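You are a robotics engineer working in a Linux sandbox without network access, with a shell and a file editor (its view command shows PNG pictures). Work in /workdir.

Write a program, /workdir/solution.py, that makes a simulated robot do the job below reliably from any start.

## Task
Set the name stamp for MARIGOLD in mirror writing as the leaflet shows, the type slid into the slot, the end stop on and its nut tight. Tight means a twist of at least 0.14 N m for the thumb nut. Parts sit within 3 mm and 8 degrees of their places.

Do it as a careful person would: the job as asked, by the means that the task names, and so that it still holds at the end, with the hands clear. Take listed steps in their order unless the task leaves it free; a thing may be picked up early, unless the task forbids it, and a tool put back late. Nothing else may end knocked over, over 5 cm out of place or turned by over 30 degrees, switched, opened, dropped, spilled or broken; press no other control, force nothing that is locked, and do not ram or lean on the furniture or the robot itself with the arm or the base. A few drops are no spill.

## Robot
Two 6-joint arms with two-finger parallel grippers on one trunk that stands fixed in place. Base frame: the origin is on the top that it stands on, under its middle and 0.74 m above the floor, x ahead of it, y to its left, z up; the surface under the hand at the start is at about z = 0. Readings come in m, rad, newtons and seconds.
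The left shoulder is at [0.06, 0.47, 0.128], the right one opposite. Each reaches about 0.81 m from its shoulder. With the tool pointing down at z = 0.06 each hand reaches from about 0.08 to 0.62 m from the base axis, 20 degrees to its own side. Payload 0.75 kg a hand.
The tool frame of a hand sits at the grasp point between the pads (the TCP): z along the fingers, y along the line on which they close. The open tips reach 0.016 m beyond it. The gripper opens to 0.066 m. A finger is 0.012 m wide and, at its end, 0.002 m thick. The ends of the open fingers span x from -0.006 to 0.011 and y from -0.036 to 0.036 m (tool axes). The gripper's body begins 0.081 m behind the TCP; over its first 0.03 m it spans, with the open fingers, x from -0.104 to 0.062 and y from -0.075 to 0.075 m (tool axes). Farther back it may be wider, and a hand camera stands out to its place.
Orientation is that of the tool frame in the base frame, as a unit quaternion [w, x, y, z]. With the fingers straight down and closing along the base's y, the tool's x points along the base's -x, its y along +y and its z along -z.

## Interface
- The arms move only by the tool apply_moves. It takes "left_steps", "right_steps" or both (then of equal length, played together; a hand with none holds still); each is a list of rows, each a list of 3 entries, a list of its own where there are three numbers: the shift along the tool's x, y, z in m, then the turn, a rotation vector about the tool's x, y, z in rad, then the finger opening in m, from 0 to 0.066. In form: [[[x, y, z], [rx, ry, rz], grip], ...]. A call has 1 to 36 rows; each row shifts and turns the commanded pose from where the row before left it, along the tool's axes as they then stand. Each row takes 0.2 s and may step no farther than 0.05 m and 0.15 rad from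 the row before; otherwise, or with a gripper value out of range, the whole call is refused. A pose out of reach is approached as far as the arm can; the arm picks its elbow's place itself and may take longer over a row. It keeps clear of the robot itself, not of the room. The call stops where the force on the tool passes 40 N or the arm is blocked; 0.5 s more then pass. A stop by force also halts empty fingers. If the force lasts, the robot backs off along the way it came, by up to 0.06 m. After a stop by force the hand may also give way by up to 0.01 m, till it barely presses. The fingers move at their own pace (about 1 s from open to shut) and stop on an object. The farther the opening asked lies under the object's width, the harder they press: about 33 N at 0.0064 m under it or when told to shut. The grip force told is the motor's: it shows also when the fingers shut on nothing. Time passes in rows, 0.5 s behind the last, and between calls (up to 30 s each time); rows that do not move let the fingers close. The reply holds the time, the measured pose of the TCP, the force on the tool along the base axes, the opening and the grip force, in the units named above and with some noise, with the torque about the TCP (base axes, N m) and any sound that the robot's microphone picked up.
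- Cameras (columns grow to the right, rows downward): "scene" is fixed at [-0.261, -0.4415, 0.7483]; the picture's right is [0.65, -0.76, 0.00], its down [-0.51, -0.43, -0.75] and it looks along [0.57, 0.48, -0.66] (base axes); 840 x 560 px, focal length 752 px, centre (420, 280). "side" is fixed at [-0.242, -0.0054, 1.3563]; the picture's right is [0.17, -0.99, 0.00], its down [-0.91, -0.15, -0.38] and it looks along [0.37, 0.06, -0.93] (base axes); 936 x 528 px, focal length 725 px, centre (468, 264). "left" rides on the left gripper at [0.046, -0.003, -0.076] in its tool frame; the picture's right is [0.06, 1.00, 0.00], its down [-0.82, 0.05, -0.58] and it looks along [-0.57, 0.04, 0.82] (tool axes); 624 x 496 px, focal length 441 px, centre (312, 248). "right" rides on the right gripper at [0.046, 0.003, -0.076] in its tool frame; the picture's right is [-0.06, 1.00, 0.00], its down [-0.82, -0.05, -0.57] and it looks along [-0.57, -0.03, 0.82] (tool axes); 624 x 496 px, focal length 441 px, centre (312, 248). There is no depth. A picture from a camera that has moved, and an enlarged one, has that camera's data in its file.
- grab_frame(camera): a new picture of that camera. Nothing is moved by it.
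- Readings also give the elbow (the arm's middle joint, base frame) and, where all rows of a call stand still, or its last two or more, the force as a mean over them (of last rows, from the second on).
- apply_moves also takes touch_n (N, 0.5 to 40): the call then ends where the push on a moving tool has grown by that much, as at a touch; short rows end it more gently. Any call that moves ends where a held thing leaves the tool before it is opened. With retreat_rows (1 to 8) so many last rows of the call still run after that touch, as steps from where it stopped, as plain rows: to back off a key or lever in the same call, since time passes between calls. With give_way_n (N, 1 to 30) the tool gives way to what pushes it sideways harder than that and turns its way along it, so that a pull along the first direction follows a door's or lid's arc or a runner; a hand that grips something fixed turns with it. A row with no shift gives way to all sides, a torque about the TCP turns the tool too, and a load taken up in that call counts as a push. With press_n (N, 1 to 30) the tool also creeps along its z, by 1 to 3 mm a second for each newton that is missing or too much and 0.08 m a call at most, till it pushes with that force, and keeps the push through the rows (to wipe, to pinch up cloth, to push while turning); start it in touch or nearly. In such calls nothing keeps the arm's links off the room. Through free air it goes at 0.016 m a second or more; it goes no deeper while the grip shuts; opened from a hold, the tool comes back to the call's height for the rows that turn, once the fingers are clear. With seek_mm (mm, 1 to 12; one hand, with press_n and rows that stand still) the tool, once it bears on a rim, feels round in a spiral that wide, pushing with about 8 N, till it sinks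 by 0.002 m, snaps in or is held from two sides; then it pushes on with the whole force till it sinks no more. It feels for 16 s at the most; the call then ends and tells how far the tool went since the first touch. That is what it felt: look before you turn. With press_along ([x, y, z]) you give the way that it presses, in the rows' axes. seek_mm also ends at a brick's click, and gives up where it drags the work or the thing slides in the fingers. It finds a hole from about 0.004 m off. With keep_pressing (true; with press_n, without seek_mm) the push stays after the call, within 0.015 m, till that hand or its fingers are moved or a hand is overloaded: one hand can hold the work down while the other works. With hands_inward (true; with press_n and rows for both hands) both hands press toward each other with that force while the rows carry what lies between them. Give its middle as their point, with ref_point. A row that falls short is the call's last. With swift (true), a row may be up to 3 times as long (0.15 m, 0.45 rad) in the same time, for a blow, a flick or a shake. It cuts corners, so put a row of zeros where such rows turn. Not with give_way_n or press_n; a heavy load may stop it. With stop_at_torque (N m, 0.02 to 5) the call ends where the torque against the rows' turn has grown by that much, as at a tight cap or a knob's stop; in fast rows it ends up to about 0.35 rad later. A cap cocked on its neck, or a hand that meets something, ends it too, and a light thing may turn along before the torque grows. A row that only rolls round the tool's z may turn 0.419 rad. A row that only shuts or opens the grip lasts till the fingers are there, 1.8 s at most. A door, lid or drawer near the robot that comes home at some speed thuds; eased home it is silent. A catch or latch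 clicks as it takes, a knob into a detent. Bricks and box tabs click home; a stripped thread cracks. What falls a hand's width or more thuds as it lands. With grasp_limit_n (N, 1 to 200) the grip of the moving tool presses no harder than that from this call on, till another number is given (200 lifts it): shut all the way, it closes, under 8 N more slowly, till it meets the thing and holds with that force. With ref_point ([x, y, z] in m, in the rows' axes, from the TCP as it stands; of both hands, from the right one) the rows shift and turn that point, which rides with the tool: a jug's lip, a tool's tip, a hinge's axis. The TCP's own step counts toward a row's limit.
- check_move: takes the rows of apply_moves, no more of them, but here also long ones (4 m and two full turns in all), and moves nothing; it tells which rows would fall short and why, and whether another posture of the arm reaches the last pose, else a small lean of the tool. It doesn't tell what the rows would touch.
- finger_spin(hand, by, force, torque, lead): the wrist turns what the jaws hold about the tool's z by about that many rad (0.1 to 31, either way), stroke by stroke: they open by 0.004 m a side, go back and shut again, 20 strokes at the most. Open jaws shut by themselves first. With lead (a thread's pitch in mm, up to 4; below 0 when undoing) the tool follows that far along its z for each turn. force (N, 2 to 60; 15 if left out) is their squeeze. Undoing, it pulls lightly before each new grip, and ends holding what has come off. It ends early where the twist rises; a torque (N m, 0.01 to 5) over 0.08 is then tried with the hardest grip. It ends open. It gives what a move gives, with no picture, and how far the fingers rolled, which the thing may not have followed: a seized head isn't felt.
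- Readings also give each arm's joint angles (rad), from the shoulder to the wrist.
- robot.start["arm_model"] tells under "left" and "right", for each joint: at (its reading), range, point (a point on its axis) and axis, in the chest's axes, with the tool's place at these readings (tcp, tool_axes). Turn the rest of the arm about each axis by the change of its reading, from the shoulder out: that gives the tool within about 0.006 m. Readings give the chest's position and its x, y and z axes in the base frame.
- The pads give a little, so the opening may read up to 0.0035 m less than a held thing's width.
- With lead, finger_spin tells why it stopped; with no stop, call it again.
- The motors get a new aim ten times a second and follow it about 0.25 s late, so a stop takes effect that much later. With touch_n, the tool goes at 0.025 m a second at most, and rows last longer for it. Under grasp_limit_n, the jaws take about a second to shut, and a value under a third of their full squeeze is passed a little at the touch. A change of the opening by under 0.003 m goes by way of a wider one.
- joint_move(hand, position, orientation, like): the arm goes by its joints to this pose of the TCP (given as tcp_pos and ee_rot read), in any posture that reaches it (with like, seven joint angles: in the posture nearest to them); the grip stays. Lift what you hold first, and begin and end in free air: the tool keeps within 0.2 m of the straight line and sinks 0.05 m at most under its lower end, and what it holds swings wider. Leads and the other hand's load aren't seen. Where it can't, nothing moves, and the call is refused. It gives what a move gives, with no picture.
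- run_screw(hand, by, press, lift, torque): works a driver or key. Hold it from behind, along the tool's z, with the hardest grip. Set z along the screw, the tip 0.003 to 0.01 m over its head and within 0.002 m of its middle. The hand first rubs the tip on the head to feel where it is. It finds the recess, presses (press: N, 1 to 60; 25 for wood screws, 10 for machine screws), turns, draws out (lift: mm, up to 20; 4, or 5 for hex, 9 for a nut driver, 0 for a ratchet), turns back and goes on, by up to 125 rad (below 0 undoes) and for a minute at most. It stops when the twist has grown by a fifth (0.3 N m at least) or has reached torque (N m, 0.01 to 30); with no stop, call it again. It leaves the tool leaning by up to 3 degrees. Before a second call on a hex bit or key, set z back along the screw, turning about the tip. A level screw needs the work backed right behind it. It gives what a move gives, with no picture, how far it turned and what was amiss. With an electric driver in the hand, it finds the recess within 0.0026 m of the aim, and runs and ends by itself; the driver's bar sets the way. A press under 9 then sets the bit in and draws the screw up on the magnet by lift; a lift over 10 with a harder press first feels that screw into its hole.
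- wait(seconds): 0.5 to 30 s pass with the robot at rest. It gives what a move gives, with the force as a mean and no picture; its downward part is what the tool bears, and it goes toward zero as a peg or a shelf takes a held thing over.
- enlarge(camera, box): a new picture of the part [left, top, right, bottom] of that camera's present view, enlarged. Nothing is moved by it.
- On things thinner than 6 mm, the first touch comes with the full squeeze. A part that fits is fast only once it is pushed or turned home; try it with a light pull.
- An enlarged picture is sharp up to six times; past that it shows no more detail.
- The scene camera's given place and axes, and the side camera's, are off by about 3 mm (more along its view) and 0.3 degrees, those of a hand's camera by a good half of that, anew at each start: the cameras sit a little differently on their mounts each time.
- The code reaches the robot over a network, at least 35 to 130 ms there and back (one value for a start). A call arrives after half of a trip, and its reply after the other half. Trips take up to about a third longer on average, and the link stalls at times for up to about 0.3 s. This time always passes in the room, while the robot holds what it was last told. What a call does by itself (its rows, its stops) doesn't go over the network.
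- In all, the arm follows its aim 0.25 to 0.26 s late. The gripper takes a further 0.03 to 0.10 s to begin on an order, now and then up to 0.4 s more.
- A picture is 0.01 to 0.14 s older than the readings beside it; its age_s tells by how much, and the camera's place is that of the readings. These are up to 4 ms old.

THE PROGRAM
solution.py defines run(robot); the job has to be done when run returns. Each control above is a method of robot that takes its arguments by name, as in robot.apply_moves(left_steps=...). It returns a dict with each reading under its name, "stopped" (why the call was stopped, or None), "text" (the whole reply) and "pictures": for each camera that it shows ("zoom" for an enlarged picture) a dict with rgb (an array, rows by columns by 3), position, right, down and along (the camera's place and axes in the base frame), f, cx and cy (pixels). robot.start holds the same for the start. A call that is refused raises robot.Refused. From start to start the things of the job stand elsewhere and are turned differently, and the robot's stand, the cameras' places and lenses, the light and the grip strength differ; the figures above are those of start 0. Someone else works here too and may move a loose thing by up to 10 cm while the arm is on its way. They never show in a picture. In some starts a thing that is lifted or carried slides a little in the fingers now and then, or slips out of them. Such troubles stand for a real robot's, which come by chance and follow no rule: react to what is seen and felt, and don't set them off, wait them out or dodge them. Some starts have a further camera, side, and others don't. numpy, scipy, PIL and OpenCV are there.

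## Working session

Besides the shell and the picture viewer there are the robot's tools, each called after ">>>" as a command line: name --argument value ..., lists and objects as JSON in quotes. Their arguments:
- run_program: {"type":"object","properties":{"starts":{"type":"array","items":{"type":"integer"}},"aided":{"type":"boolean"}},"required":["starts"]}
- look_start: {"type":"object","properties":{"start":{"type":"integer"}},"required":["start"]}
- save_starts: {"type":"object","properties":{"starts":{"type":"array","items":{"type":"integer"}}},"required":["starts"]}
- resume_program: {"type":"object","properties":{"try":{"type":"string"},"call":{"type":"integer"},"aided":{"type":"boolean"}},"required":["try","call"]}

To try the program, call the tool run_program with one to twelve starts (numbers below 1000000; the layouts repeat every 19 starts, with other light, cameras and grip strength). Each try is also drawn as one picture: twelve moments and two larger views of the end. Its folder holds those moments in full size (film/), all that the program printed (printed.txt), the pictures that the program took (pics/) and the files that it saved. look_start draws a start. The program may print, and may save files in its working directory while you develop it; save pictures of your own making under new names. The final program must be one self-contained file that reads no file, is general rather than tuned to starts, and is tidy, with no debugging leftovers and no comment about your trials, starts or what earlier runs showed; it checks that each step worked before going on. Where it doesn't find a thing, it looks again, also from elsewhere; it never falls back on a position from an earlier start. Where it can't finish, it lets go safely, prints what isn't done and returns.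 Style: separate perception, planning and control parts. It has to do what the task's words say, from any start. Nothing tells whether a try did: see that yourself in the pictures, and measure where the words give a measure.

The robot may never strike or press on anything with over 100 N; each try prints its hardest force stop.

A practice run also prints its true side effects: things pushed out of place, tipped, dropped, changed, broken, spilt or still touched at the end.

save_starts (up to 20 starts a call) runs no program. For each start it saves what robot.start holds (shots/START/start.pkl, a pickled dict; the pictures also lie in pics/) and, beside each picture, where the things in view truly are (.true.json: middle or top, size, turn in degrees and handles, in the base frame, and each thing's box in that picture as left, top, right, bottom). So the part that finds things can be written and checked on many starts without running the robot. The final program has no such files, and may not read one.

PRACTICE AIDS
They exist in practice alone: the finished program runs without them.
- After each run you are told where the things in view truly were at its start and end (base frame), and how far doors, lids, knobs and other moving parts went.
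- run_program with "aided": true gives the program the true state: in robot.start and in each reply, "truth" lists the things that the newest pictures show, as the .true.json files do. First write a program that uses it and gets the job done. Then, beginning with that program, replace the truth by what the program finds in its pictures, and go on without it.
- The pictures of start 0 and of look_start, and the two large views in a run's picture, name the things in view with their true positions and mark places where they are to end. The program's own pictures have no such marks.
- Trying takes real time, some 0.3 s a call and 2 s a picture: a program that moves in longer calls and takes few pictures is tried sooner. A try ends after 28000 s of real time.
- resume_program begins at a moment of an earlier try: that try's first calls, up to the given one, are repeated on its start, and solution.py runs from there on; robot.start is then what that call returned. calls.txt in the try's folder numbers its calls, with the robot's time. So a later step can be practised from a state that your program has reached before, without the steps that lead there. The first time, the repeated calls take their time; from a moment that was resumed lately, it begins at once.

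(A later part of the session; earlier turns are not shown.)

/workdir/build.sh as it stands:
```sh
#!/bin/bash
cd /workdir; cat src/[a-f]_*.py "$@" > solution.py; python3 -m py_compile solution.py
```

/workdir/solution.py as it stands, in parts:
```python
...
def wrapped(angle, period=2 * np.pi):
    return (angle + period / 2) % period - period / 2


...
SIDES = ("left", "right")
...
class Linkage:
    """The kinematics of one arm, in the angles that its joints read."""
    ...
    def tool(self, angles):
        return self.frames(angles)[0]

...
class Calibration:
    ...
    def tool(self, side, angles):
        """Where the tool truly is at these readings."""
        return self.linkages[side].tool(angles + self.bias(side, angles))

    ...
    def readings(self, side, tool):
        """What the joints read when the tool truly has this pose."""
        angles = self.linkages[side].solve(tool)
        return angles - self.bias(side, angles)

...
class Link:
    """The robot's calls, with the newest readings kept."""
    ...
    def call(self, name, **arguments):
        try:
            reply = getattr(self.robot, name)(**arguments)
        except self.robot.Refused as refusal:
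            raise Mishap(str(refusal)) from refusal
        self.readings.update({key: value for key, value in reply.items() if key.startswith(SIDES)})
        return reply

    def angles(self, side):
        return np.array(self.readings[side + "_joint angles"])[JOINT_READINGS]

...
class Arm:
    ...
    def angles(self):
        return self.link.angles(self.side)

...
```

>>> run_program --starts '[129,130,131,132,133,134,135,136,137,138]'

```text
start 129: the program ran to its end; ended at 963 s after 579 calls; force stops 0; side effects: none; picture: runs/030_start129/film.png
truly, at the start (base frame, m): blank spacer middle [0.273, 0.268, 0.011], turned -143.0 degrees; letter d type middle [0.245, -0.153, 0.013], turned -58.0 degrees; letter l type middle [0.274, 0.034, 0.013], turned 25.0 degrees; letter o type middle [0.39, -0.166, 0.013], turned 24.0 degrees; letter g type middle [0.319, 0.253, 0.013], turned -98.0 degrees; letter i type middle [0.121, -0.132, 0.013], turned -43.0 degrees; letter r type middle [0.095, 0.236, 0.013], turned 1.0 degrees; letter a type middle [0.197, -0.137, 0.013], turned -73.0 degrees; letter m type middle [0.283, 0.191, 0.013], turned -143.0 degrees; blank spacer middle [0.392, 0.027, 0.011], turned -127.0 degrees; end stop middle [0.219, -0.027, 0.01], turned -159.0 degrees; thumb nut middle [0.245, 0.39, 0.007], turned 54.0 degrees; letter e type middle [0.39, 0.28, 0.013], turned -87.0 degrees; type holder middle [0.335, 0.02, 0.021], turned -90.0 degrees; leaflet middle [0.553, 0.293, 0.133], turned -85.0 degrees; pattern card middle [0.55, -0.142, 0.076], turned -81.0 degrees
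truly, at the end (base frame, m): blank spacer middle [0.334, 0.124, 0.031], turned 90.0 degrees; letter d type middle [0.335, 0.109, 0.033], turned -90.0 degrees; letter l type middle [0.335, 0.094, 0.033], turned -90.0 degrees; letter o type middle [0.334, 0.077, 0.033], turned -90.0 degrees; letter g type middle [0.334, 0.059, 0.033], turned -90.0 degrees; letter i type middle [0.335, 0.045, 0.033], turned 90.0 degrees; letter r type middle [0.334, 0.031, 0.033], turned -90.0 degrees; letter a type middle [0.335, 0.014, 0.033], turned -90.0 degrees; letter m type middle [0.334, -0.005, 0.033], turned -90.0 degrees; blank spacer middle [0.335, -0.022, 0.031], turned 90.0 degrees; end stop middle [0.335, -0.063, 0.03], turned -90.0 degrees; thumb nut middle [0.335, -0.083, 0.032], turned -111.0 degrees; buckle middle [0.225, -0.448, 0.016], turned -90.0 degrees; letter e type middle [0.39, 0.28, 0.013], turned -87.0 degrees; knurled nut middle [0.43, -0.45, 0.005], turned -90.0 degrees; letter n type middle [0.39, -0.24, 0.013], turned -94.0 degrees
The stamp is set for MARIGOLD, the end stop is on and its nut is tight.

start 130: the program ran to its end; ended at 1066 s after 636 calls; force stops 1, the hardest at 40 N; side effects: none; picture: runs/030_start130/film.png
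truly, at the start (base frame, m): blank spacer middle [0.166, 0.023, 0.011], turned -127.0 degrees; letter d type middle [0.182, -0.065, 0.013], turned -92.0 degrees; letter l type middle [0.214, -0.098, 0.013], turned 92.0 degrees; letter o type middle [0.312, -0.27, 0.013], turned -107.0 degrees; letter g type middle [0.206, 0.283, 0.013], turned 10.0 degrees; letter i type middle [0.219, 0.006, 0.013], turned -166.0 degrees; letter r type middle [0.368, 0.277, 0.013], turned 29.0 degrees; letter a type middle [0.263, -0.163, 0.013], turned 179.0 degrees; letter m type middle [0.256, -0.09, 0.013], turned -85.0 degrees; blank spacer middle [0.395, -0.059, 0.011], turned -151.0 degrees; end stop middle [0.389, 0.145, 0.01], turned 115.0 degrees; thumb nut middle [0.416, 0.077, 0.007], turned -17.0 degrees; type holder middle [0.335, -0.03, 0.021], turned -90.0 degrees; letter e type middle [0.39, 0.23, 0.013], turned -87.0 degrees; letter n type middle [0.39, -0.29, 0.013], turned -94.0 degrees; pattern card middle [0.543, -0.133, 0.076], turned -96.0 degrees
truly, at the end (base frame, m): blank spacer middle [0.336, 0.074, 0.031], turned 90.0 degrees; letter d type middle [0.336, 0.06, 0.033], turned -90.0 degrees; letter l type middle [0.336, 0.044, 0.033], turned -90.0 degrees; letter o type middle [0.336, 0.028, 0.033], turned 90.0 degrees; letter g type middle [0.335, 0.009, 0.033], turned -90.0 degrees; letter i type middle [0.335, -0.005, 0.033], turned -90.0 degrees; letter r type middle [0.335, -0.018, 0.033], turned -90.0 degrees; letter a type middle [0.335, -0.035, 0.033], turned -90.0 degrees; letter m type middle [0.335, -0.055, 0.033], turned -90.0 degrees; blank spacer middle [0.335, -0.071, 0.031], turned 90.0 degrees; end stop middle [0.335, -0.112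, 0.029], turned -91.0 degrees; thumb nut middle [0.335, -0.133, 0.032], turned 179.0 degrees; letter n type middle [0.39, -0.29, 0.013], turned -94.0 degrees; buckle middle [0.225, -0.498, 0.016], turned -90.0 degrees; letter e type middle [0.39, 0.23, 0.013], turned -87.0 degrees; knurled nut middle [0.43, -0.5, 0.005], turned -90.0 degrees
The stamp is set for MARIGOLD, the end stop is on and its nut is tight.

start 131: the program ran to its end; ended at 863 s after 526 calls; force stops 0; side effects: none; picture: runs/030_start131/film.png
truly, at the start (base frame, m): blank spacer middle [0.228, 0.056, 0.011], turned 21.0 degrees; letter d type middle [0.075, -0.053, 0.013], turned 172.0 degrees; letter l type middle [0.127, 0.066, 0.013], turned -142.0 degrees; letter o type middle [0.288, -0.299, 0.013], turned -131.0 degrees; letter g type middle [0.359, 0.332, 0.013], turned -28.0 degrees; letter i type middle [0.446, 0.03, 0.013], turned 127.0 degrees; letter r type middle [0.341, 0.246, 0.013], turned -114.0 degrees; letter a type middle [0.341, -0.177, 0.013], turned -149.0 degrees; letter m type middle [0.241, -0.103, 0.013], turned 37.0 degrees; blank spacer middle [0.153, -0.044, 0.011], turned 54.0 degrees; end stop middle [0.236, 0.245, 0.01], turned -177.0 degrees; thumb nut middle [0.445, 0.094, 0.007], turned 39.0 degrees; letter n type middle [0.39, -0.24, 0.013], turned -94.0 degrees; type holder middle [0.335, 0.02, 0.021], turned -90.0 degrees; pattern card middle [0.568, -0.079, 0.076], turned -81.0 degrees; letter e type middle [0.39, 0.28, 0.013], turned -87.0 degrees
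truly, at the end (base frame, m): blank spacer middle [0.335, 0.124, 0.031], turned 90.0 degrees; letter d type middle [0.334, 0.11, 0.033], turned -90.0 degrees; letter l type middle [0.335, 0.094, 0.033], turned -90.0 degrees; letter o type middle [0.335, 0.078, 0.033], turned 90.0 degrees; letter g type middle [0.334, 0.059, 0.033], turned -90.0 degrees; letter i type middle [0.334, 0.045, 0.033], turned 90.0 degrees; letter r type middle [0.334, 0.032, 0.033], turned -90.0 degrees; letter a type middle [0.335, 0.015, 0.033], turned -90.0 degrees; letter m type middle [0.335, -0.005, 0.033], turned -90.0 degrees; blank spacer middle [0.335, -0.021, 0.031], turned 90.0 degrees; end stop middle [0.335, -0.062, 0.03], turned -90.0 degrees; thumb nut middle [0.335, -0.083, 0.032], turned -115.0 degrees; buckle middle [0.225, -0.448, 0.016], turned -90.0 degrees; letter e type middle [0.39, 0.28, 0.013], turned -87.0 degrees; knurled nut middle [0.43, -0.45, 0.005], turned -90.0 degrees; letter n type middle [0.39, -0.24, 0.013], turned -94.0 degrees
The stamp is set for MARIGOLD, the end stop is on and its nut is tight.

start 132: the program ran to its end; ended at 1045 s after 613 calls; force stops 0; side effects: none; picture: runs/030_start132/film.png
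truly, at the start (base frame, m): blank spacer middle [0.128, 0.275, 0.011], turned 94.0 degrees; letter d type middle [0.339, -0.234, 0.013], turned -168.0 degrees; letter l type middle [0.444, 0.034, 0.013], turned 162.0 degrees; letter o type middle [0.399, -0.168, 0.013], turned -31.0 degrees; letter g type middle [0.154, 0.104, 0.013], turned -138.0 degrees; letter i type middle [0.148, 0.032, 0.013], turned 145.0 degrees; letter r type middle [0.168, 0.21, 0.013], turned 34.0 degrees; letter a type middle [0.11, -0.261, 0.013], turned -22.0 degrees; letter m type middle [0.433, -0.044, 0.013], turned 120.0 degrees; blank spacer middle [0.228, 0.031, 0.011], turned -22.0 degrees; end stop middle [0.241, -0.193, 0.01], turned -155.0 degrees; thumb nut middle [0.252, 0.286, 0.007], turned -86.0 degrees; type holder middle [0.335, 0.02, 0.021], turned -90.0 degrees; letter n type middle [0.39, -0.24, 0.013], turned -94.0 degrees; pattern card middle [0.577, -0.144, 0.076], turned -79.0 degrees; letter e type middle [0.39, 0.28, 0.013], turned -87.0 degrees
truly, at the end (base frame, m): blank spacer middle [0.334, -0.022, 0.031], turned -90.0 degrees; letter d type middle [0.335, 0.11, 0.033], turned -90.0 degrees; letter l type middle [0.335, 0.094, 0.033], turned -90.0 degrees; letter o type middle [0.335, 0.077, 0.033], turned 90.0 degrees; letter g type middle [0.335, 0.059, 0.033], turned -90.0 degrees; letter i type middle [0.335, 0.045, 0.033], turned 90.0 degrees; letter r type middle [0.334, 0.032, 0.033], turned -90.0 degrees; letter a type middle [0.335, 0.015, 0.033], turned -90.0 degrees; letter m type middle [0.334, -0.005, 0.033], turned -90.0 degrees; blank spacer middle [0.335, 0.124, 0.031], turned 90.0 degrees; end stop middle [0.335, -0.063,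 0.029], turned -90.0 degrees; thumb nut middle [0.335, -0.083, 0.032], turned 115.0 degrees; buckle middle [0.225, -0.448, 0.016], turned -90.0 degrees; letter e type middle [0.39, 0.28, 0.013], turned -87.0 degrees; knurled nut middle [0.43, -0.45, 0.005], turned -90.0 degrees; letter n type middle [0.39, -0.24, 0.013], turned -94.0 degrees
The stamp is set for MARIGOLD, the end stop is on and its nut is tight.

start 133: the program ran to its end; ended at 931 s after 562 calls; force stops 0; side effects: none; picture: runs/030_start133/film.png
truly, at the start (base frame, m): blank spacer middle [0.176, -0.006, 0.011], turned -104.0 degrees; letter d type middle [0.152, -0.106, 0.013], turned -126.0 degrees; letter l type middle [0.251, 0.119, 0.013], turned -24.0 degrees; letter o type middle [0.259, -0.099, 0.013], turned 166.0 degrees; letter g type middle [0.136, 0.27, 0.013], turned -177.0 degrees; letter i type middle [0.231, -0.293, 0.013], turned 77.0 degrees; letter r type middle [0.49, 0.054, 0.013], turned -137.0 degrees; letter a type middle [0.225, 0.007, 0.013], turned -72.0 degrees; letter m type middle [0.262, 0.169, 0.013], turned 163.0 degrees; blank spacer middle [0.232, -0.196, 0.011], turned -49.0 degrees; end stop middle [0.106, 0.061, 0.01], turned 135.0 degrees; thumb nut middle [0.184, 0.145, 0.007], turned 27.0 degrees; type holder middle [0.335, 0.02, 0.021], turned -90.0 degrees; letter e type middle [0.39, 0.28, 0.013], turned -87.0 degrees; letter n type middle [0.39, -0.24, 0.013], turned -94.0 degrees; leaflet middle [0.526, 0.329, 0.133], turned -91.0 degrees
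truly, at the end (base frame, m): blank spacer middle [0.335, 0.124, 0.031], turned -90.0 degrees; letter d type middle [0.335, 0.109, 0.033], turned -90.0 degrees; letter l type middle [0.335, 0.094, 0.033], turned -90.0 degrees; letter o type middle [0.335, 0.077, 0.033], turned -90.0 degrees; letter g type middle [0.334, 0.059, 0.033], turned -90.0 degrees; letter i type middle [0.335, 0.045, 0.033], turned -90.0 degrees; letter r type middle [0.335, 0.031, 0.033], turned -90.0 degrees; letter a type middle [0.335, 0.014, 0.033], turned -90.0 degrees; letter m type middle [0.334, -0.005, 0.033], turned -90.0 degrees; blank spacer middle [0.335, -0.022, 0.031], turned 90.0 degrees; end stop middle [0.335, -0.063, 0.029], turned -90.0 degrees; thumb nut middle [0.335, -0.083, 0.032], turned -138.0 degrees; buckle middle [0.225, -0.448, 0.016], turned -90.0 degrees; letter e type middle [0.39, 0.28, 0.013], turned -87.0 degrees; leaflet middle [0.526, 0.329, 0.133], turned -91.0 degrees; knurled nut middle [0.43, -0.45, 0.005], turned -90.0 degrees
The stamp is set for MARIGOLD, the end stop is on and its nut is tight.

start 134: the program ran to its end; ended at 944 s after 587 calls; force stops 0; side effects: none; picture: runs/030_start134/film.png
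truly, at the start (base frame, m): blank spacer middle [0.075, 0.187, 0.011], turned 60.0 degrees; letter d type middle [0.078, 0.037, 0.013], turned 163.0 degrees; letter l type middle [0.154, 0.028, 0.013], turned 112.0 degrees; letter o type middle [0.151, -0.046, 0.013], turned 22.0 degrees; letter g type middle [0.293, 0.329, 0.013], turned 17.0 degrees; letter i type middle [0.181, -0.188, 0.013], turned 77.0 degrees; letter r type middle [0.165, 0.17, 0.013], turned -124.0 degrees; letter a type middle [0.359, 0.034, 0.013], turned 41.0 degrees; letter m type middle [0.137, 0.118, 0.013], turned -132.0 degrees; blank spacer middle [0.215, 0.032, 0.011], turned -24.0 degrees; end stop middle [0.362, -0.082, 0.01], turned -126.0 degrees; thumb nut middle [0.218, 0.302, 0.007], turned -7.0 degrees; pattern card middle [0.504, -0.5, 0.076], turned -90.0 degrees; knurled nut middle [0.38, -0.47, 0.005], turned -90.0 degrees; knurled nut middle [0.38, -0.4, 0.005], turned -90.0 degrees; leaflet middle [0.503, 0.418, 0.133], turned -84.0 degrees
truly, at the end (base frame, m): blank spacer middle [0.285, 0.028, 0.031], turned -90.0 degrees; letter d type middle [0.285, 0.16, 0.033], turned -90.0 degrees; letter l type middle [0.285, 0.144, 0.033], turned -90.0 degrees; letter o type middle [0.285, 0.127, 0.033], turned -90.0 degrees; letter g type middle [0.285, 0.109, 0.033], turned -90.0 degrees; letter i type middle [0.285, 0.095, 0.033], turned -90.0 degrees; letter r type middle [0.285, 0.082, 0.033], turned -90.0 degrees; letter a type middle [0.285, 0.065, 0.033], turned -90.0 degrees; letter m type middle [0.285, 0.045, 0.033], turned -90.0 degrees; blank spacer middle [0.285, 0.174, 0.031], turned 90.0 degrees; end stop middle [0.285, -0.013, 0.03], turned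 -90.0 degrees; thumb nut middle [0.285, -0.033, 0.032], turned 76.0 degrees; letter e type middle [0.34, 0.33, 0.013], turned -87.0 degrees; leaflet middle [0.503, 0.418, 0.133], turned -84.0 degrees; knurled nut middle [0.38, -0.4, 0.005], turned -90.0 degrees; knurled nut middle [0.38, -0.47, 0.005], turned -90.0 degrees
The stamp is set for MARIGOLD, the end stop is on and its nut is tight.

start 135: the program ran to its end; ended at 875 s after 547 calls; force stops 0; side effects: none; picture: runs/030_start135/film.png
truly, at the start (base frame, m): blank spacer middle [0.245, 0.164, 0.011], turned -144.0 degrees; letter d type middle [0.179, -0.06, 0.013], turned -69.0 degrees; letter l type middle [0.366, 0.258, 0.013], turned 115.0 degrees; letter o type middle [0.278, -0.206, 0.013], turned 57.0 degrees; letter g type middle [0.222, 0.095, 0.013], turned 98.0 degrees; letter i type middle [0.32, -0.141, 0.013], turned -3.0 degrees; letter r type middle [0.294, 0.328, 0.013], turned -101.0 degrees; letter a type middle [0.166, -0.218, 0.013], turned 105.0 degrees; letter m type middle [0.125, 0.24, 0.013], turned -2.0 degrees; blank spacer middle [0.23, -0.096, 0.011], turned -87.0 degrees; end stop middle [0.198, 0.213, 0.01], turned -81.0 degrees; thumb nut middle [0.228, 0.027, 0.007], turned 102.0 degrees; letter e type middle [0.39, 0.33, 0.013], turned -87.0 degrees; letter n type middle [0.39, -0.19, 0.013], turned -94.0 degrees; type holder middle [0.335, 0.07, 0.021], turned -90.0 degrees; leaflet middle [0.553, 0.393, 0.133], turned -83.0 degrees
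truly, at the end (base frame, m): blank spacer middle [0.334, 0.174, 0.031], turned -90.0 degrees; letter d type middle [0.334, 0.16, 0.033], turned -90.0 degrees; letter l type middle [0.334, 0.144, 0.033], turned -90.0 degrees; letter o type middle [0.334, 0.128, 0.033], turned -90.0 degrees; letter g type middle [0.334, 0.11, 0.033], turned -90.0 degrees; letter i type middle [0.334, 0.095, 0.033], turned 90.0 degrees; letter r type middle [0.334, 0.082, 0.033], turned -90.0 degrees; letter a type middle [0.335, 0.065, 0.033], turned -90.0 degrees; letter m type middle [0.334, 0.045, 0.033], turned -90.0 degrees; blank spacer middle [0.335, 0.029, 0.031], turned 90.0 degrees; end stop middle [0.335, -0.013, 0.03], turned -90.0 degrees; thumb nut middle [0.335, -0.033, 0.032], turned 173.0 degrees; letter e type middle [0.39, 0.33, 0.013], turned -87.0 degrees; buckle middle [0.225, -0.398, 0.016], turned -90.0 degrees; lead ring middle [0.225, -0.462, 0.016], turned -90.0 degrees; knurled nut middle [0.43, -0.4, 0.005], turned -90.0 degrees
The stamp is set for MARIGOLD, the end stop is on and its nut is tight.

start 136: the program ran to its end; ended at 1048 s after 637 calls; force stops 2, the hardest at 40 N; side effects: none; picture: runs/030_start136/film.png
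truly, at the start (base frame, m): blank spacer middle [0.134, 0.039, 0.011], turned 20.0 degrees; letter d type middle [0.144, -0.228, 0.013], turned 176.0 degrees; letter l type middle [0.232, 0.146, 0.013], turned 150.0 degrees; letter o type middle [0.256, -0.166, 0.013], turned 14.0 degrees; letter g type middle [0.223, -0.048, 0.013], turned -173.0 degrees; letter i type middle [0.081, -0.101, 0.013], turned -11.0 degrees; letter r type middle [0.246, 0.03, 0.013], turned -26.0 degrees; letter a type middle [0.193, -0.114, 0.013], turned 117.0 degrees; letter m type middle [0.131, 0.124, 0.013], turned -131.0 degrees; blank spacer middle [0.393, 0.094, 0.011], turned 49.0 degrees; end stop middle [0.144, 0.306, 0.01], turned -155.0 degrees; thumb nut middle [0.292, 0.258, 0.007], turned -77.0 degrees; letter e type middle [0.39, 0.28, 0.013], turned -87.0 degrees; letter n type middle [0.39, -0.24, 0.013], turned -94.0 degrees; pattern card middle [0.511, -0.137, 0.076], turned -99.0 degrees; type holder middle [0.335, 0.02, 0.021], turned -90.0 degrees
truly, at the end (base frame, m): blank spacer middle [0.335, 0.124, 0.031], turned 90.0 degrees; letter d type middle [0.335, 0.11, 0.033], turned -90.0 degrees; letter l type middle [0.335, 0.094, 0.033], turned -90.0 degrees; letter o type middle [0.334, 0.078, 0.033], turned 90.0 degrees; letter g type middle [0.335, 0.059, 0.033], turned -90.0 degrees; letter i type middle [0.335, 0.045, 0.033], turned -90.0 degrees; letter r type middle [0.335, 0.032, 0.033], turned -90.0 degrees; letter a type middle [0.335, 0.015, 0.033], turned -90.0 degrees; letter m type middle [0.335, -0.005, 0.033], turned -90.0 degrees; blank spacer middle [0.335, -0.021, 0.031], turned -90.0 degrees; end stop middle [0.334, -0.062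, 0.029], turned -90.0 degrees; thumb nut middle [0.335, -0.083, 0.032], turned 119.0 degrees; buckle middle [0.225, -0.448, 0.016], turned -90.0 degrees; letter e type middle [0.39, 0.28, 0.013], turned -87.0 degrees; leaflet middle [0.537, 0.359, 0.133], turned -94.0 degrees; knurled nut middle [0.43, -0.45, 0.005], turned -90.0 degrees
The stamp is set for MARIGOLD, the end stop is on and its nut is tight.

start 137: the program ran to its end; ended at 1051 s after 622 calls; force stops 0; side effects: none; picture: runs/030_start137/film.png
truly, at the start (base frame, m): blank spacer middle [0.237, 0.208, 0.011], turned -170.0 degrees; letter d type middle [0.192, -0.076, 0.013], turned 137.0 degrees; letter l type middle [0.039, 0.287, 0.013], turned 142.0 degrees; letter o type middle [0.418, 0.003, 0.013], turned 46.0 degrees; letter g type middle [0.208, 0.101, 0.013], turned -163.0 degrees; letter i type middle [0.088, 0.114, 0.013], turned -86.0 degrees; letter r type middle [0.294, 0.313, 0.013], turned 121.0 degrees; letter a type middle [0.268, -0.132, 0.013], turned -93.0 degrees; letter m type middle [0.195, 0.175, 0.013], turned 96.0 degrees; blank spacer middle [0.259, 0.103, 0.011], turned 132.0 degrees; end stop middle [0.061, -0.157, 0.01], turned -166.0 degrees; thumb nut middle [0.444, -0.084, 0.007], turned -8.0 degrees; knurled nut middle [0.43, -0.47, 0.005], turned -90.0 degrees; knurled nut middle [0.43, -0.4, 0.005], turned -90.0 degrees; pattern card middle [0.554, -0.5, 0.076], turned -90.0 degrees; collar strap middle [0.345, -0.652, 0.022], turned -90.0 degrees
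truly, at the end (base frame, m): blank spacer middle [0.334, 0.174, 0.031], turned -90.0 degrees; letter d type middle [0.334, 0.16, 0.033], turned -90.0 degrees; letter l type middle [0.334, 0.144, 0.033], turned -90.0 degrees; letter o type middle [0.334, 0.127, 0.033], turned 90.0 degrees; letter g type middle [0.334, 0.109, 0.033], turned -90.0 degrees; letter i type middle [0.335, 0.095, 0.033], turned -90.0 degrees; letter r type middle [0.335, 0.082, 0.033], turned -90.0 degrees; letter a type middle [0.335, 0.065, 0.033], turned -90.0 degrees; letter m type middle [0.335, 0.045, 0.033], turned -90.0 degrees; blank spacer middle [0.335, 0.028, 0.031], turned -90.0 degrees; end stop middle [0.335, -0.012, 0.03], turned -90.0 degrees; thumb nut middle [0.335, -0.033, 0.032], turned 158.0 degrees; letter e type middle [0.39, 0.33, 0.013], turned -87.0 degrees; buckle middle [0.225, -0.398, 0.016], turned -90.0 degrees; lead ring middle [0.225, -0.462, 0.016], turned -90.0 degrees; knurled nut middle [0.43, -0.4, 0.005], turned -90.0 degrees
The stamp is set for MARIGOLD, the end stop is on and its nut is tight.

start 138: the program ran to its end; ended at 1115 s after 659 calls; force stops 0; side effects: none; picture: runs/030_start138/film.png
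truly, at the start (base frame, m): blank spacer middle [0.213, 0.167, 0.011], turned -74.0 degrees; letter d type middle [0.231, -0.105, 0.013], turned 171.0 degrees; letter l type middle [0.394, 0.187, 0.013], turned 156.0 degrees; letter o type middle [0.219, 0.122, 0.013], turned 138.0 degrees; letter g type middle [0.27, 0.389, 0.013], turned 34.0 degrees; letter i type middle [0.415, 0.113, 0.013], turned 141.0 degrees; letter r type middle [0.059, 0.25, 0.013], turned -135.0 degrees; letter a type middle [0.157, 0.096, 0.013], turned 143.0 degrees; letter m type middle [0.202, 0.054, 0.013], turned -171.0 degrees; blank spacer middle [0.346, -0.149, 0.011], turned -174.0 degrees; end stop middle [0.141, -0.192, 0.01], turned 0.0 degrees; thumb nut middle [0.216, 0.334, 0.007], turned -42.0 degrees; leaflet middle [0.552, 0.425, 0.133], turned -90.0 degrees; knurled nut middle [0.43, -0.42, 0.005], turned -90.0 degrees; letter e type middle [0.39, 0.38, 0.013], turned -87.0 degrees; pattern card middle [0.554, -0.45, 0.076], turned -90.0 degrees
truly, at the end (base frame, m): blank spacer middle [0.334, 0.224, 0.031], turned 90.0 degrees; letter d type middle [0.334, 0.21, 0.033], turned -90.0 degrees; letter l type middle [0.334, 0.194, 0.033], turned -90.0 degrees; letter o type middle [0.334, 0.178, 0.033], turned -90.0 degrees; letter g type middle [0.334, 0.16, 0.033], turned -90.0 degrees; letter i type middle [0.334, 0.145, 0.033], turned 90.0 degrees; letter r type middle [0.334, 0.132, 0.033], turned -90.0 degrees; letter a type middle [0.334, 0.115, 0.033], turned -90.0 degrees; letter m type middle [0.334, 0.095, 0.033], turned -90.0 degrees; blank spacer middle [0.335, 0.079, 0.031], turned -90.0 degrees; end stop middle [0.335, 0.038, 0.029], turned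 -90.0 degrees; thumb nut middle [0.335, 0.017, 0.032], turned -142.0 degrees; letter e type middle [0.39, 0.38, 0.013], turned -87.0 degrees; lead ring middle [0.225, -0.412, 0.016], turned -90.0 degrees; buckle middle [0.225, -0.348, 0.016], turned -90.0 degrees; cover tab middle [0.253, -0.49, 0.016], turned -90.0 degrees
The stamp is set for MARIGOLD, the end stop is on and its nut is tight.
```

```bash
cd /workdir; cp solution.py tmp/final_1.py; for r in runs/030_*; do python3 - $r <<'EOF'
import sys
L=[l.split() for l in open(sys.argv[1]+'/calls.txt') if l[0].isdigit()]
j=[int(l[0]) for l in L if l[-1]=='joint_move']
# number of twist rounds: grab_frames after the torque stop's joint_move
names=[l[-1] for l in L]
print(sys.argv[1], 'let_go relax at', j[-2], 'seat relax at', j[-3], 'frames between', names[j[-3]:j[-2]].count('grab_frame'), 'calls', j[-2]-j[-3])
EOF
done
cat > src/x15.py <<'EOF'
def run(robot):
    link = Link(robot); S = min(SIDES, key=lambda s: link.readings[s + '_opening']); L = Linkage(S)
    def go(d, n=1, grip=0):
        return link.call('apply_moves', **{S + '_steps': [[[0, 0, 0], [0, 0, d], grip]] * n + [[[0, 0, 0], [0, 0, 0], grip]]})
    def yaw(): return {x['name']: x for x in link.call('grab_frame', camera=S)['truth']}['thumb nut']['yaw']
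    end = yaw(); force = link.readings[S + '_gripper_force']
    go(0, 1, .032); go(.3, 4, .032); go(0, 1, 0); go(-.1, 8)
    rows = []
    for i in range(34):
        r = go(.03); rows.append((wrapped(yaw() - end, 360), -L.tool(link.angles(S))[:3, 2] @ r[S + '_moment'] - 0.036))
        if rows[-1][0] < 1 or (len(rows) > 4 and rows[-1][0] >= rows[-4][0]): break
    a = np.array(rows); use = (a[:, 1] > 0.04) & (np.r_[0, np.diff(a[:, 0])] <= -1) & (a[:, 0] < 30)
    k, b = np.polyfit(a[use, 0], a[use, 1], 1)
    print(f"grip {force} end yaw {end}; fitted twist at the end angle {b:.3f} N m, slope {k:.4f}; with slope -0.008: {np.mean(a[use, 1] + 0.008 * a[use, 0]):.3f}")
    print(' '.join(f"{x:.0f}:{y:.2f}" for x, y in rows))
    go(0, 1, .032)
EOF
./build.sh src/x15.py
```

```text
runs/030_start129 let_go relax at 575 seat relax at 559 frames between 1 calls 16
runs/030_start130 let_go relax at 632 seat relax at 616 frames between 1 calls 16
runs/030_start131 let_go relax at 522 seat relax at 505 frames between 1 calls 17
runs/030_start132 let_go relax at 609 seat relax at 601 frames between 1 calls 8
runs/030_start133 let_go relax at 558 seat relax at 525 frames between 2 calls 33
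runs/030_start134 let_go relax at 583 seat relax at 572 frames between 1 calls 11
runs/030_start135 let_go relax at 543 seat relax at 532 frames between 1 calls 11
runs/030_start136 let_go relax at 633 seat relax at 617 frames between 1 calls 16
runs/030_start137 let_go relax at 618 seat relax at 601 frames between 1 calls 17
runs/030_start138 let_go relax at 655 seat relax at 638 frames between 1 calls 17
```

```bash
cd /workdir; ls; cmp solution.py tmp/final_1.py; cat src/x15.py; ls runs | tail -20
```

```text
__pycache__
build.sh
dev
log.txt
pics
runs
shots
solution.py
src
start0
tmp
def run(robot):
    link = Link(robot); S = min(SIDES, key=lambda s: link.readings[s + '_opening']); L = Linkage(S)
    def go(d, n=1, grip=0):
        return link.call('apply_moves', **{S + '_steps': [[[0, 0, 0], [0, 0, d], grip]] * n + [[[0, 0, 0], [0, 0, 0], grip]]})
    def yaw(): return {x['name']: x for x in link.call('grab_frame', camera=S)['truth']}['thumb nut']['yaw']
    end = yaw(); force = link.readings[S + '_gripper_force']
    go(0, 1, .032); go(.3, 4, .032); go(0, 1, 0); go(-.1, 8)
    rows = []
    for i in range(34):
        r = go(.03); rows.append((wrapped(yaw() - end, 360), -L.tool(link.angles(S))[:3, 2] @ r[S + '_moment'] - 0.036))
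        if rows[-1][0] < 1 or (len(rows) > 4 and rows[-1][0] >= rows[-4][0]): break
    a = np.array(rows); use = (a[:, 1] > 0.04) & (np.r_[0, np.diff(a[:, 0])] <= -1) & (a[:, 0] < 30)
    k, b = np.polyfit(a[use, 0], a[use, 1], 1)
    print(f"grip {force} end yaw {end}; fitted twist at the end angle {b:.3f} N m, slope {k:.4f}; with slope -0.008: {np.mean(a[use, 1] + 0.008 * a[use, 0]):.3f}")
    print(' '.join(f"{x:.0f}:{y:.2f}" for x, y in rows))
    go(0, 1, .032)
027_start121
027_start122
027_start123
027_start124
027_start125
027_start126
027_start127
027_start128
028_start125
029_start125
030_start129
030_start130
030_start131
030_start132
030_start133
030_start134
030_start135
030_start136
030_start137
030_start138cmp: EOF on ‘tmp/final_1.py’ after byte 105049, line 2032
```

>>> resume_program --try "runs/030_start135" --call 543 --aided true

```text
start 135: the program ran to its end; ended at 900 s after 52 calls; force stops 0; side effects: none; picture: runs/031_start135/film.png
truly, at the start (base frame, m): blank spacer middle [0.245, 0.164, 0.011], turned -144.0 degrees; letter d type middle [0.179, -0.06, 0.013], turned -69.0 degrees; letter l type middle [0.366, 0.258, 0.013], turned 115.0 degrees; letter o type middle [0.278, -0.206, 0.013], turned 57.0 degrees; letter g type middle [0.222, 0.095, 0.013], turned 98.0 degrees; letter i type middle [0.32, -0.141, 0.013], turned -3.0 degrees; letter r type middle [0.294, 0.328, 0.013], turned -101.0 degrees; letter a type middle [0.166, -0.218, 0.013], turned 105.0 degrees; letter m type middle [0.125, 0.24, 0.013], turned -2.0 degrees; blank spacer middle [0.23, -0.096, 0.011], turned -87.0 degrees; end stop middle [0.198, 0.213, 0.01], turned -81.0 degrees; thumb nut middle [0.228, 0.027, 0.007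], turned 102.0 degrees; letter e type middle [0.39, 0.33, 0.013], turned -87.0 degrees; letter n type middle [0.39, -0.19, 0.013], turned -94.0 degrees; type holder middle [0.335, 0.07, 0.021], turned -90.0 degrees; leaflet middle [0.553, 0.393, 0.133], turned -83.0 degrees
truly, at the end (base frame, m): blank spacer middle [0.335, 0.174, 0.031], turned -90.0 degrees; letter d type middle [0.335, 0.16, 0.033], turned -90.0 degrees; letter l type middle [0.334, 0.144, 0.033], turned -90.0 degrees; letter o type middle [0.334, 0.128, 0.033], turned -90.0 degrees; letter g type middle [0.334, 0.109, 0.033], turned -90.0 degrees; letter i type middle [0.334, 0.095, 0.033], turned 90.0 degrees; letter r type middle [0.334, 0.082, 0.033], turned -90.0 degrees; letter a type middle [0.335, 0.065, 0.033], turned -90.0 degrees; letter m type middle [0.334, 0.045, 0.033], turned -90.0 degrees; blank spacer middle [0.335, 0.029, 0.031], turned 90.0 degrees; end stop middle [0.335, -0.013, 0.03], turned -91.0 degrees; thumb nut middle [0.335, -0.033, 0.032], turned 173.0 degrees; type holder middle [0.335, 0.07, 0.021], turned -90.0 degrees; letter n type middle [0.39, -0.19, 0.013], turned -94.0 degrees; buckle middle [0.225, -0.398, 0.016], turned -90.0 degrees; lead ring middle [0.225, -0.462, 0.016], turned -90.0 degrees
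grip 30.4 end yaw 173.0; fitted twist at the end angle 0.214 N m, slope -0.0084; with slope -0.008: 0.209
30:-0.03 29:0.02 27:0.01 25:0.04 24:0.01 22:0.05 20:0.01 19:0.05 17:0.06 15:0.11 14:0.07 12:0.05 11:0.13 9:0.10 8:0.13 7:0.13 6:0.15 5:0.17 4:0.15 3:0.20 2:0.23 1:0.24 0:0.24
```

>>> resume_program --try "runs/030_start134" --call 583 --aided true

```text
start 134: the program ran to its end; ended at 970 s after 52 calls; force stops 0; side effects: none; picture: runs/032_start134/film.png
truly, at the start (base frame, m): blank spacer middle [0.075, 0.187, 0.011], turned 60.0 degrees; letter d type middle [0.078, 0.037, 0.013], turned 163.0 degrees; letter l type middle [0.154, 0.028, 0.013], turned 112.0 degrees; letter o type middle [0.151, -0.046, 0.013], turned 22.0 degrees; letter g type middle [0.293, 0.329, 0.013], turned 17.0 degrees; letter i type middle [0.181, -0.188, 0.013], turned 77.0 degrees; letter r type middle [0.165, 0.17, 0.013], turned -124.0 degrees; letter a type middle [0.359, 0.034, 0.013], turned 41.0 degrees; letter m type middle [0.137, 0.118, 0.013], turned -132.0 degrees; blank spacer middle [0.215, 0.032, 0.011], turned -24.0 degrees; end stop middle [0.362, -0.082, 0.01], turned -126.0 degrees; thumb nut middle [0.218, 0.302, 0.007], turned -7.0 degrees; pattern card middle [0.504, -0.5, 0.076], turned -90.0 degrees; knurled nut middle [0.38, -0.47, 0.005], turned -90.0 degrees; knurled nut middle [0.38, -0.4, 0.005], turned -90.0 degrees; leaflet middle [0.503, 0.418, 0.133], turned -84.0 degrees
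truly, at the end (base frame, m): blank spacer middle [0.285, 0.028, 0.031], turned -90.0 degrees; letter d type middle [0.285, 0.16, 0.033], turned -90.0 degrees; letter l type middle [0.285, 0.144, 0.033], turned -90.0 degrees; letter o type middle [0.285, 0.128, 0.033], turned -90.0 degrees; letter g type middle [0.285, 0.109, 0.033], turned -90.0 degrees; letter i type middle [0.285, 0.095, 0.033], turned -90.0 degrees; letter r type middle [0.285, 0.082, 0.033], turned -90.0 degrees; letter a type middle [0.285, 0.065, 0.033], turned -90.0 degrees; letter m type middle [0.285, 0.045, 0.033], turned -90.0 degrees; blank spacer middle [0.285, 0.174, 0.031], turned 90.0 degrees; end stop middle [0.285, -0.013, 0.029], turned -90.0 degrees; thumb nut middle [0.285, -0.033, 0.032], turned 76.0 degrees; type holder middle [0.285, 0.07, 0.021], turned -90.0 degrees; letter n type middle [0.34, -0.19, 0.013], turned -94.0 degrees; pattern card middle [0.496, -0.053, 0.076], turned -96.0 degrees; knurled nut middle [0.38, -0.4, 0.005], turned -90.0 degrees
grip 31.9 end yaw 76.0; fitted twist at the end angle 0.193 N m, slope -0.0075; with slope -0.008: 0.198
32:0.02 31:0.05 29:0.03 27:-0.00 26:0.05 24:0.02 22:0.05 21:0.02 19:0.03 17:0.03 16:0.06 14:0.05 13:0.09 11:0.07 10:0.09 8:0.11 7:0.13 6:0.18 4:0.14 3:0.21 2:0.17 1:0.17 0:0.26
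```

>>> resume_program --try "runs/030_start131" --call 522 --aided true

```text
start 131: the program ran to its end; ended at 885 s after 50 calls; force stops 0; side effects: none; picture: runs/033_start131/film.png
truly, at the start (base frame, m): blank spacer middle [0.228, 0.056, 0.011], turned 21.0 degrees; letter d type middle [0.075, -0.053, 0.013], turned 172.0 degrees; letter l type middle [0.127, 0.066, 0.013], turned -142.0 degrees; letter o type middle [0.288, -0.299, 0.013], turned -131.0 degrees; letter g type middle [0.359, 0.332, 0.013], turned -28.0 degrees; letter i type middle [0.446, 0.03, 0.013], turned 127.0 degrees; letter r type middle [0.341, 0.246, 0.013], turned -114.0 degrees; letter a type middle [0.341, -0.177, 0.013], turned -149.0 degrees; letter m type middle [0.241, -0.103, 0.013], turned 37.0 degrees; blank spacer middle [0.153, -0.044, 0.011], turned 54.0 degrees; end stop middle [0.236, 0.245, 0.01], turned -177.0 degrees; thumb nut middle [0.445, 0.094, 0.007], turned 39.0 degrees; letter n type middle [0.39, -0.24, 0.013], turned -94.0 degrees; type holder middle [0.335, 0.02, 0.021], turned -90.0 degrees; pattern card middle [0.568, -0.079, 0.076], turned -81.0 degrees; letter e type middle [0.39, 0.28, 0.013], turned -87.0 degrees
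truly, at the end (base frame, m): blank spacer middle [0.335, 0.124, 0.031], turned 90.0 degrees; letter d type middle [0.335, 0.11, 0.033], turned -90.0 degrees; letter l type middle [0.335, 0.094, 0.033], turned -90.0 degrees; letter o type middle [0.335, 0.078, 0.033], turned 90.0 degrees; letter g type middle [0.335, 0.06, 0.033], turned -90.0 degrees; letter i type middle [0.335, 0.045, 0.033], turned 90.0 degrees; letter r type middle [0.335, 0.032, 0.033], turned -90.0 degrees; letter a type middle [0.335, 0.015, 0.033], turned -90.0 degrees; letter m type middle [0.335, -0.005, 0.033], turned -90.0 degrees; blank spacer middle [0.335, -0.021, 0.031], turned 90.0 degrees; end stop middle [0.335, -0.062, 0.03], turned -90.0 degrees; thumb nut middle [0.335, -0.083, 0.032], turned -115.0 degrees; type holder middle [0.335, 0.02, 0.021], turned -90.0 degrees; letter n type middle [0.39, -0.24, 0.013], turned -94.0 degrees; pattern card middle [0.568, -0.079, 0.076], turned -81.0 degrees; letter e type middle [0.39, 0.28, 0.013], turned -87.0 degrees
grip 32.5 end yaw -115.0; fitted twist at the end angle 0.213 N m, slope -0.0102; with slope -0.008: 0.194
30:-0.04 28:0.02 26:-0.01 25:0.00 23:0.03 22:-0.01 20:0.05 18:0.00 17:0.07 15:0.06 14:0.05 12:0.06 10:0.08 9:0.08 8:0.13 7:0.14 5:0.15 4:0.17 3:0.18 2:0.23 1:0.26 0:0.19
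```

>>> resume_program --try "runs/030_start132" --call 609 --aided true

```text
start 132: the program ran to its end; ended at 1072 s after 62 calls; force stops 0; side effects: none; picture: runs/034_start132/film.png
truly, at the start (base frame, m): blank spacer middle [0.128, 0.275, 0.011], turned 94.0 degrees; letter d type middle [0.339, -0.234, 0.013], turned -168.0 degrees; letter l type middle [0.444, 0.034, 0.013], turned 162.0 degrees; letter o type middle [0.399, -0.168, 0.013], turned -31.0 degrees; letter g type middle [0.154, 0.104, 0.013], turned -138.0 degrees; letter i type middle [0.148, 0.032, 0.013], turned 145.0 degrees; letter r type middle [0.168, 0.21, 0.013], turned 34.0 degrees; letter a type middle [0.11, -0.261, 0.013], turned -22.0 degrees; letter m type middle [0.433, -0.044, 0.013], turned 120.0 degrees; blank spacer middle [0.228, 0.031, 0.011], turned -22.0 degrees; end stop middle [0.241, -0.193, 0.01], turned -155.0 degrees; thumb nut middle [0.252, 0.286, 0.007], turned -86.0 degrees; type holder middle [0.335, 0.02, 0.021], turned -90.0 degrees; letter n type middle [0.39, -0.24, 0.013], turned -94.0 degrees; pattern card middle [0.577, -0.144, 0.076], turned -79.0 degrees; letter e type middle [0.39, 0.28, 0.013], turned -87.0 degrees
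truly, at the end (base frame, m): blank spacer middle [0.335, -0.021, 0.031], turned -90.0 degrees; letter d type middle [0.335, 0.11, 0.033], turned -90.0 degrees; letter l type middle [0.335, 0.094, 0.033], turned -90.0 degrees; letter o type middle [0.335, 0.078, 0.033], turned 90.0 degrees; letter g type middle [0.335, 0.06, 0.033], turned -90.0 degrees; letter i type middle [0.335, 0.045, 0.033], turned 90.0 degrees; letter r type middle [0.335, 0.032, 0.033], turned -90.0 degrees; letter a type middle [0.335, 0.015, 0.033], turned -90.0 degrees; letter m type middle [0.335, -0.005, 0.033], turned -90.0 degrees; blank spacer middle [0.335, 0.124, 0.031], turned 90.0 degrees; end stop middle [0.335, -0.063, 0.029], turned -91.0 degrees; thumb nut middle [0.335, -0.083, 0.032], turned 116.0 degrees; type holder middle [0.335, 0.02, 0.021], turned -90.0 degrees; letter n type middle [0.39, -0.24, 0.013], turned -94.0 degrees; pattern card middle [0.577, -0.144, 0.076], turned -79.0 degrees; letter e type middle [0.39, 0.28, 0.013], turned -87.0 degrees
grip 33.4 end yaw 115.0; fitted twist at the end angle 0.289 N m, slope -0.0100; with slope -0.008: 0.264
30:0.00 29:0.05 27:0.03 25:0.07 23:0.04 22:0.04 20:0.10 19:0.04 17:0.08 16:0.11 14:0.12 13:0.18 12:0.16 11:0.15 10:0.16 9:0.20 8:0.19 7:0.22 6:0.24 5:0.22 4:0.30 3:0.26 2:0.28 2:0.29 1:0.31 1:0.26 1:0.27 1:0.27
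```

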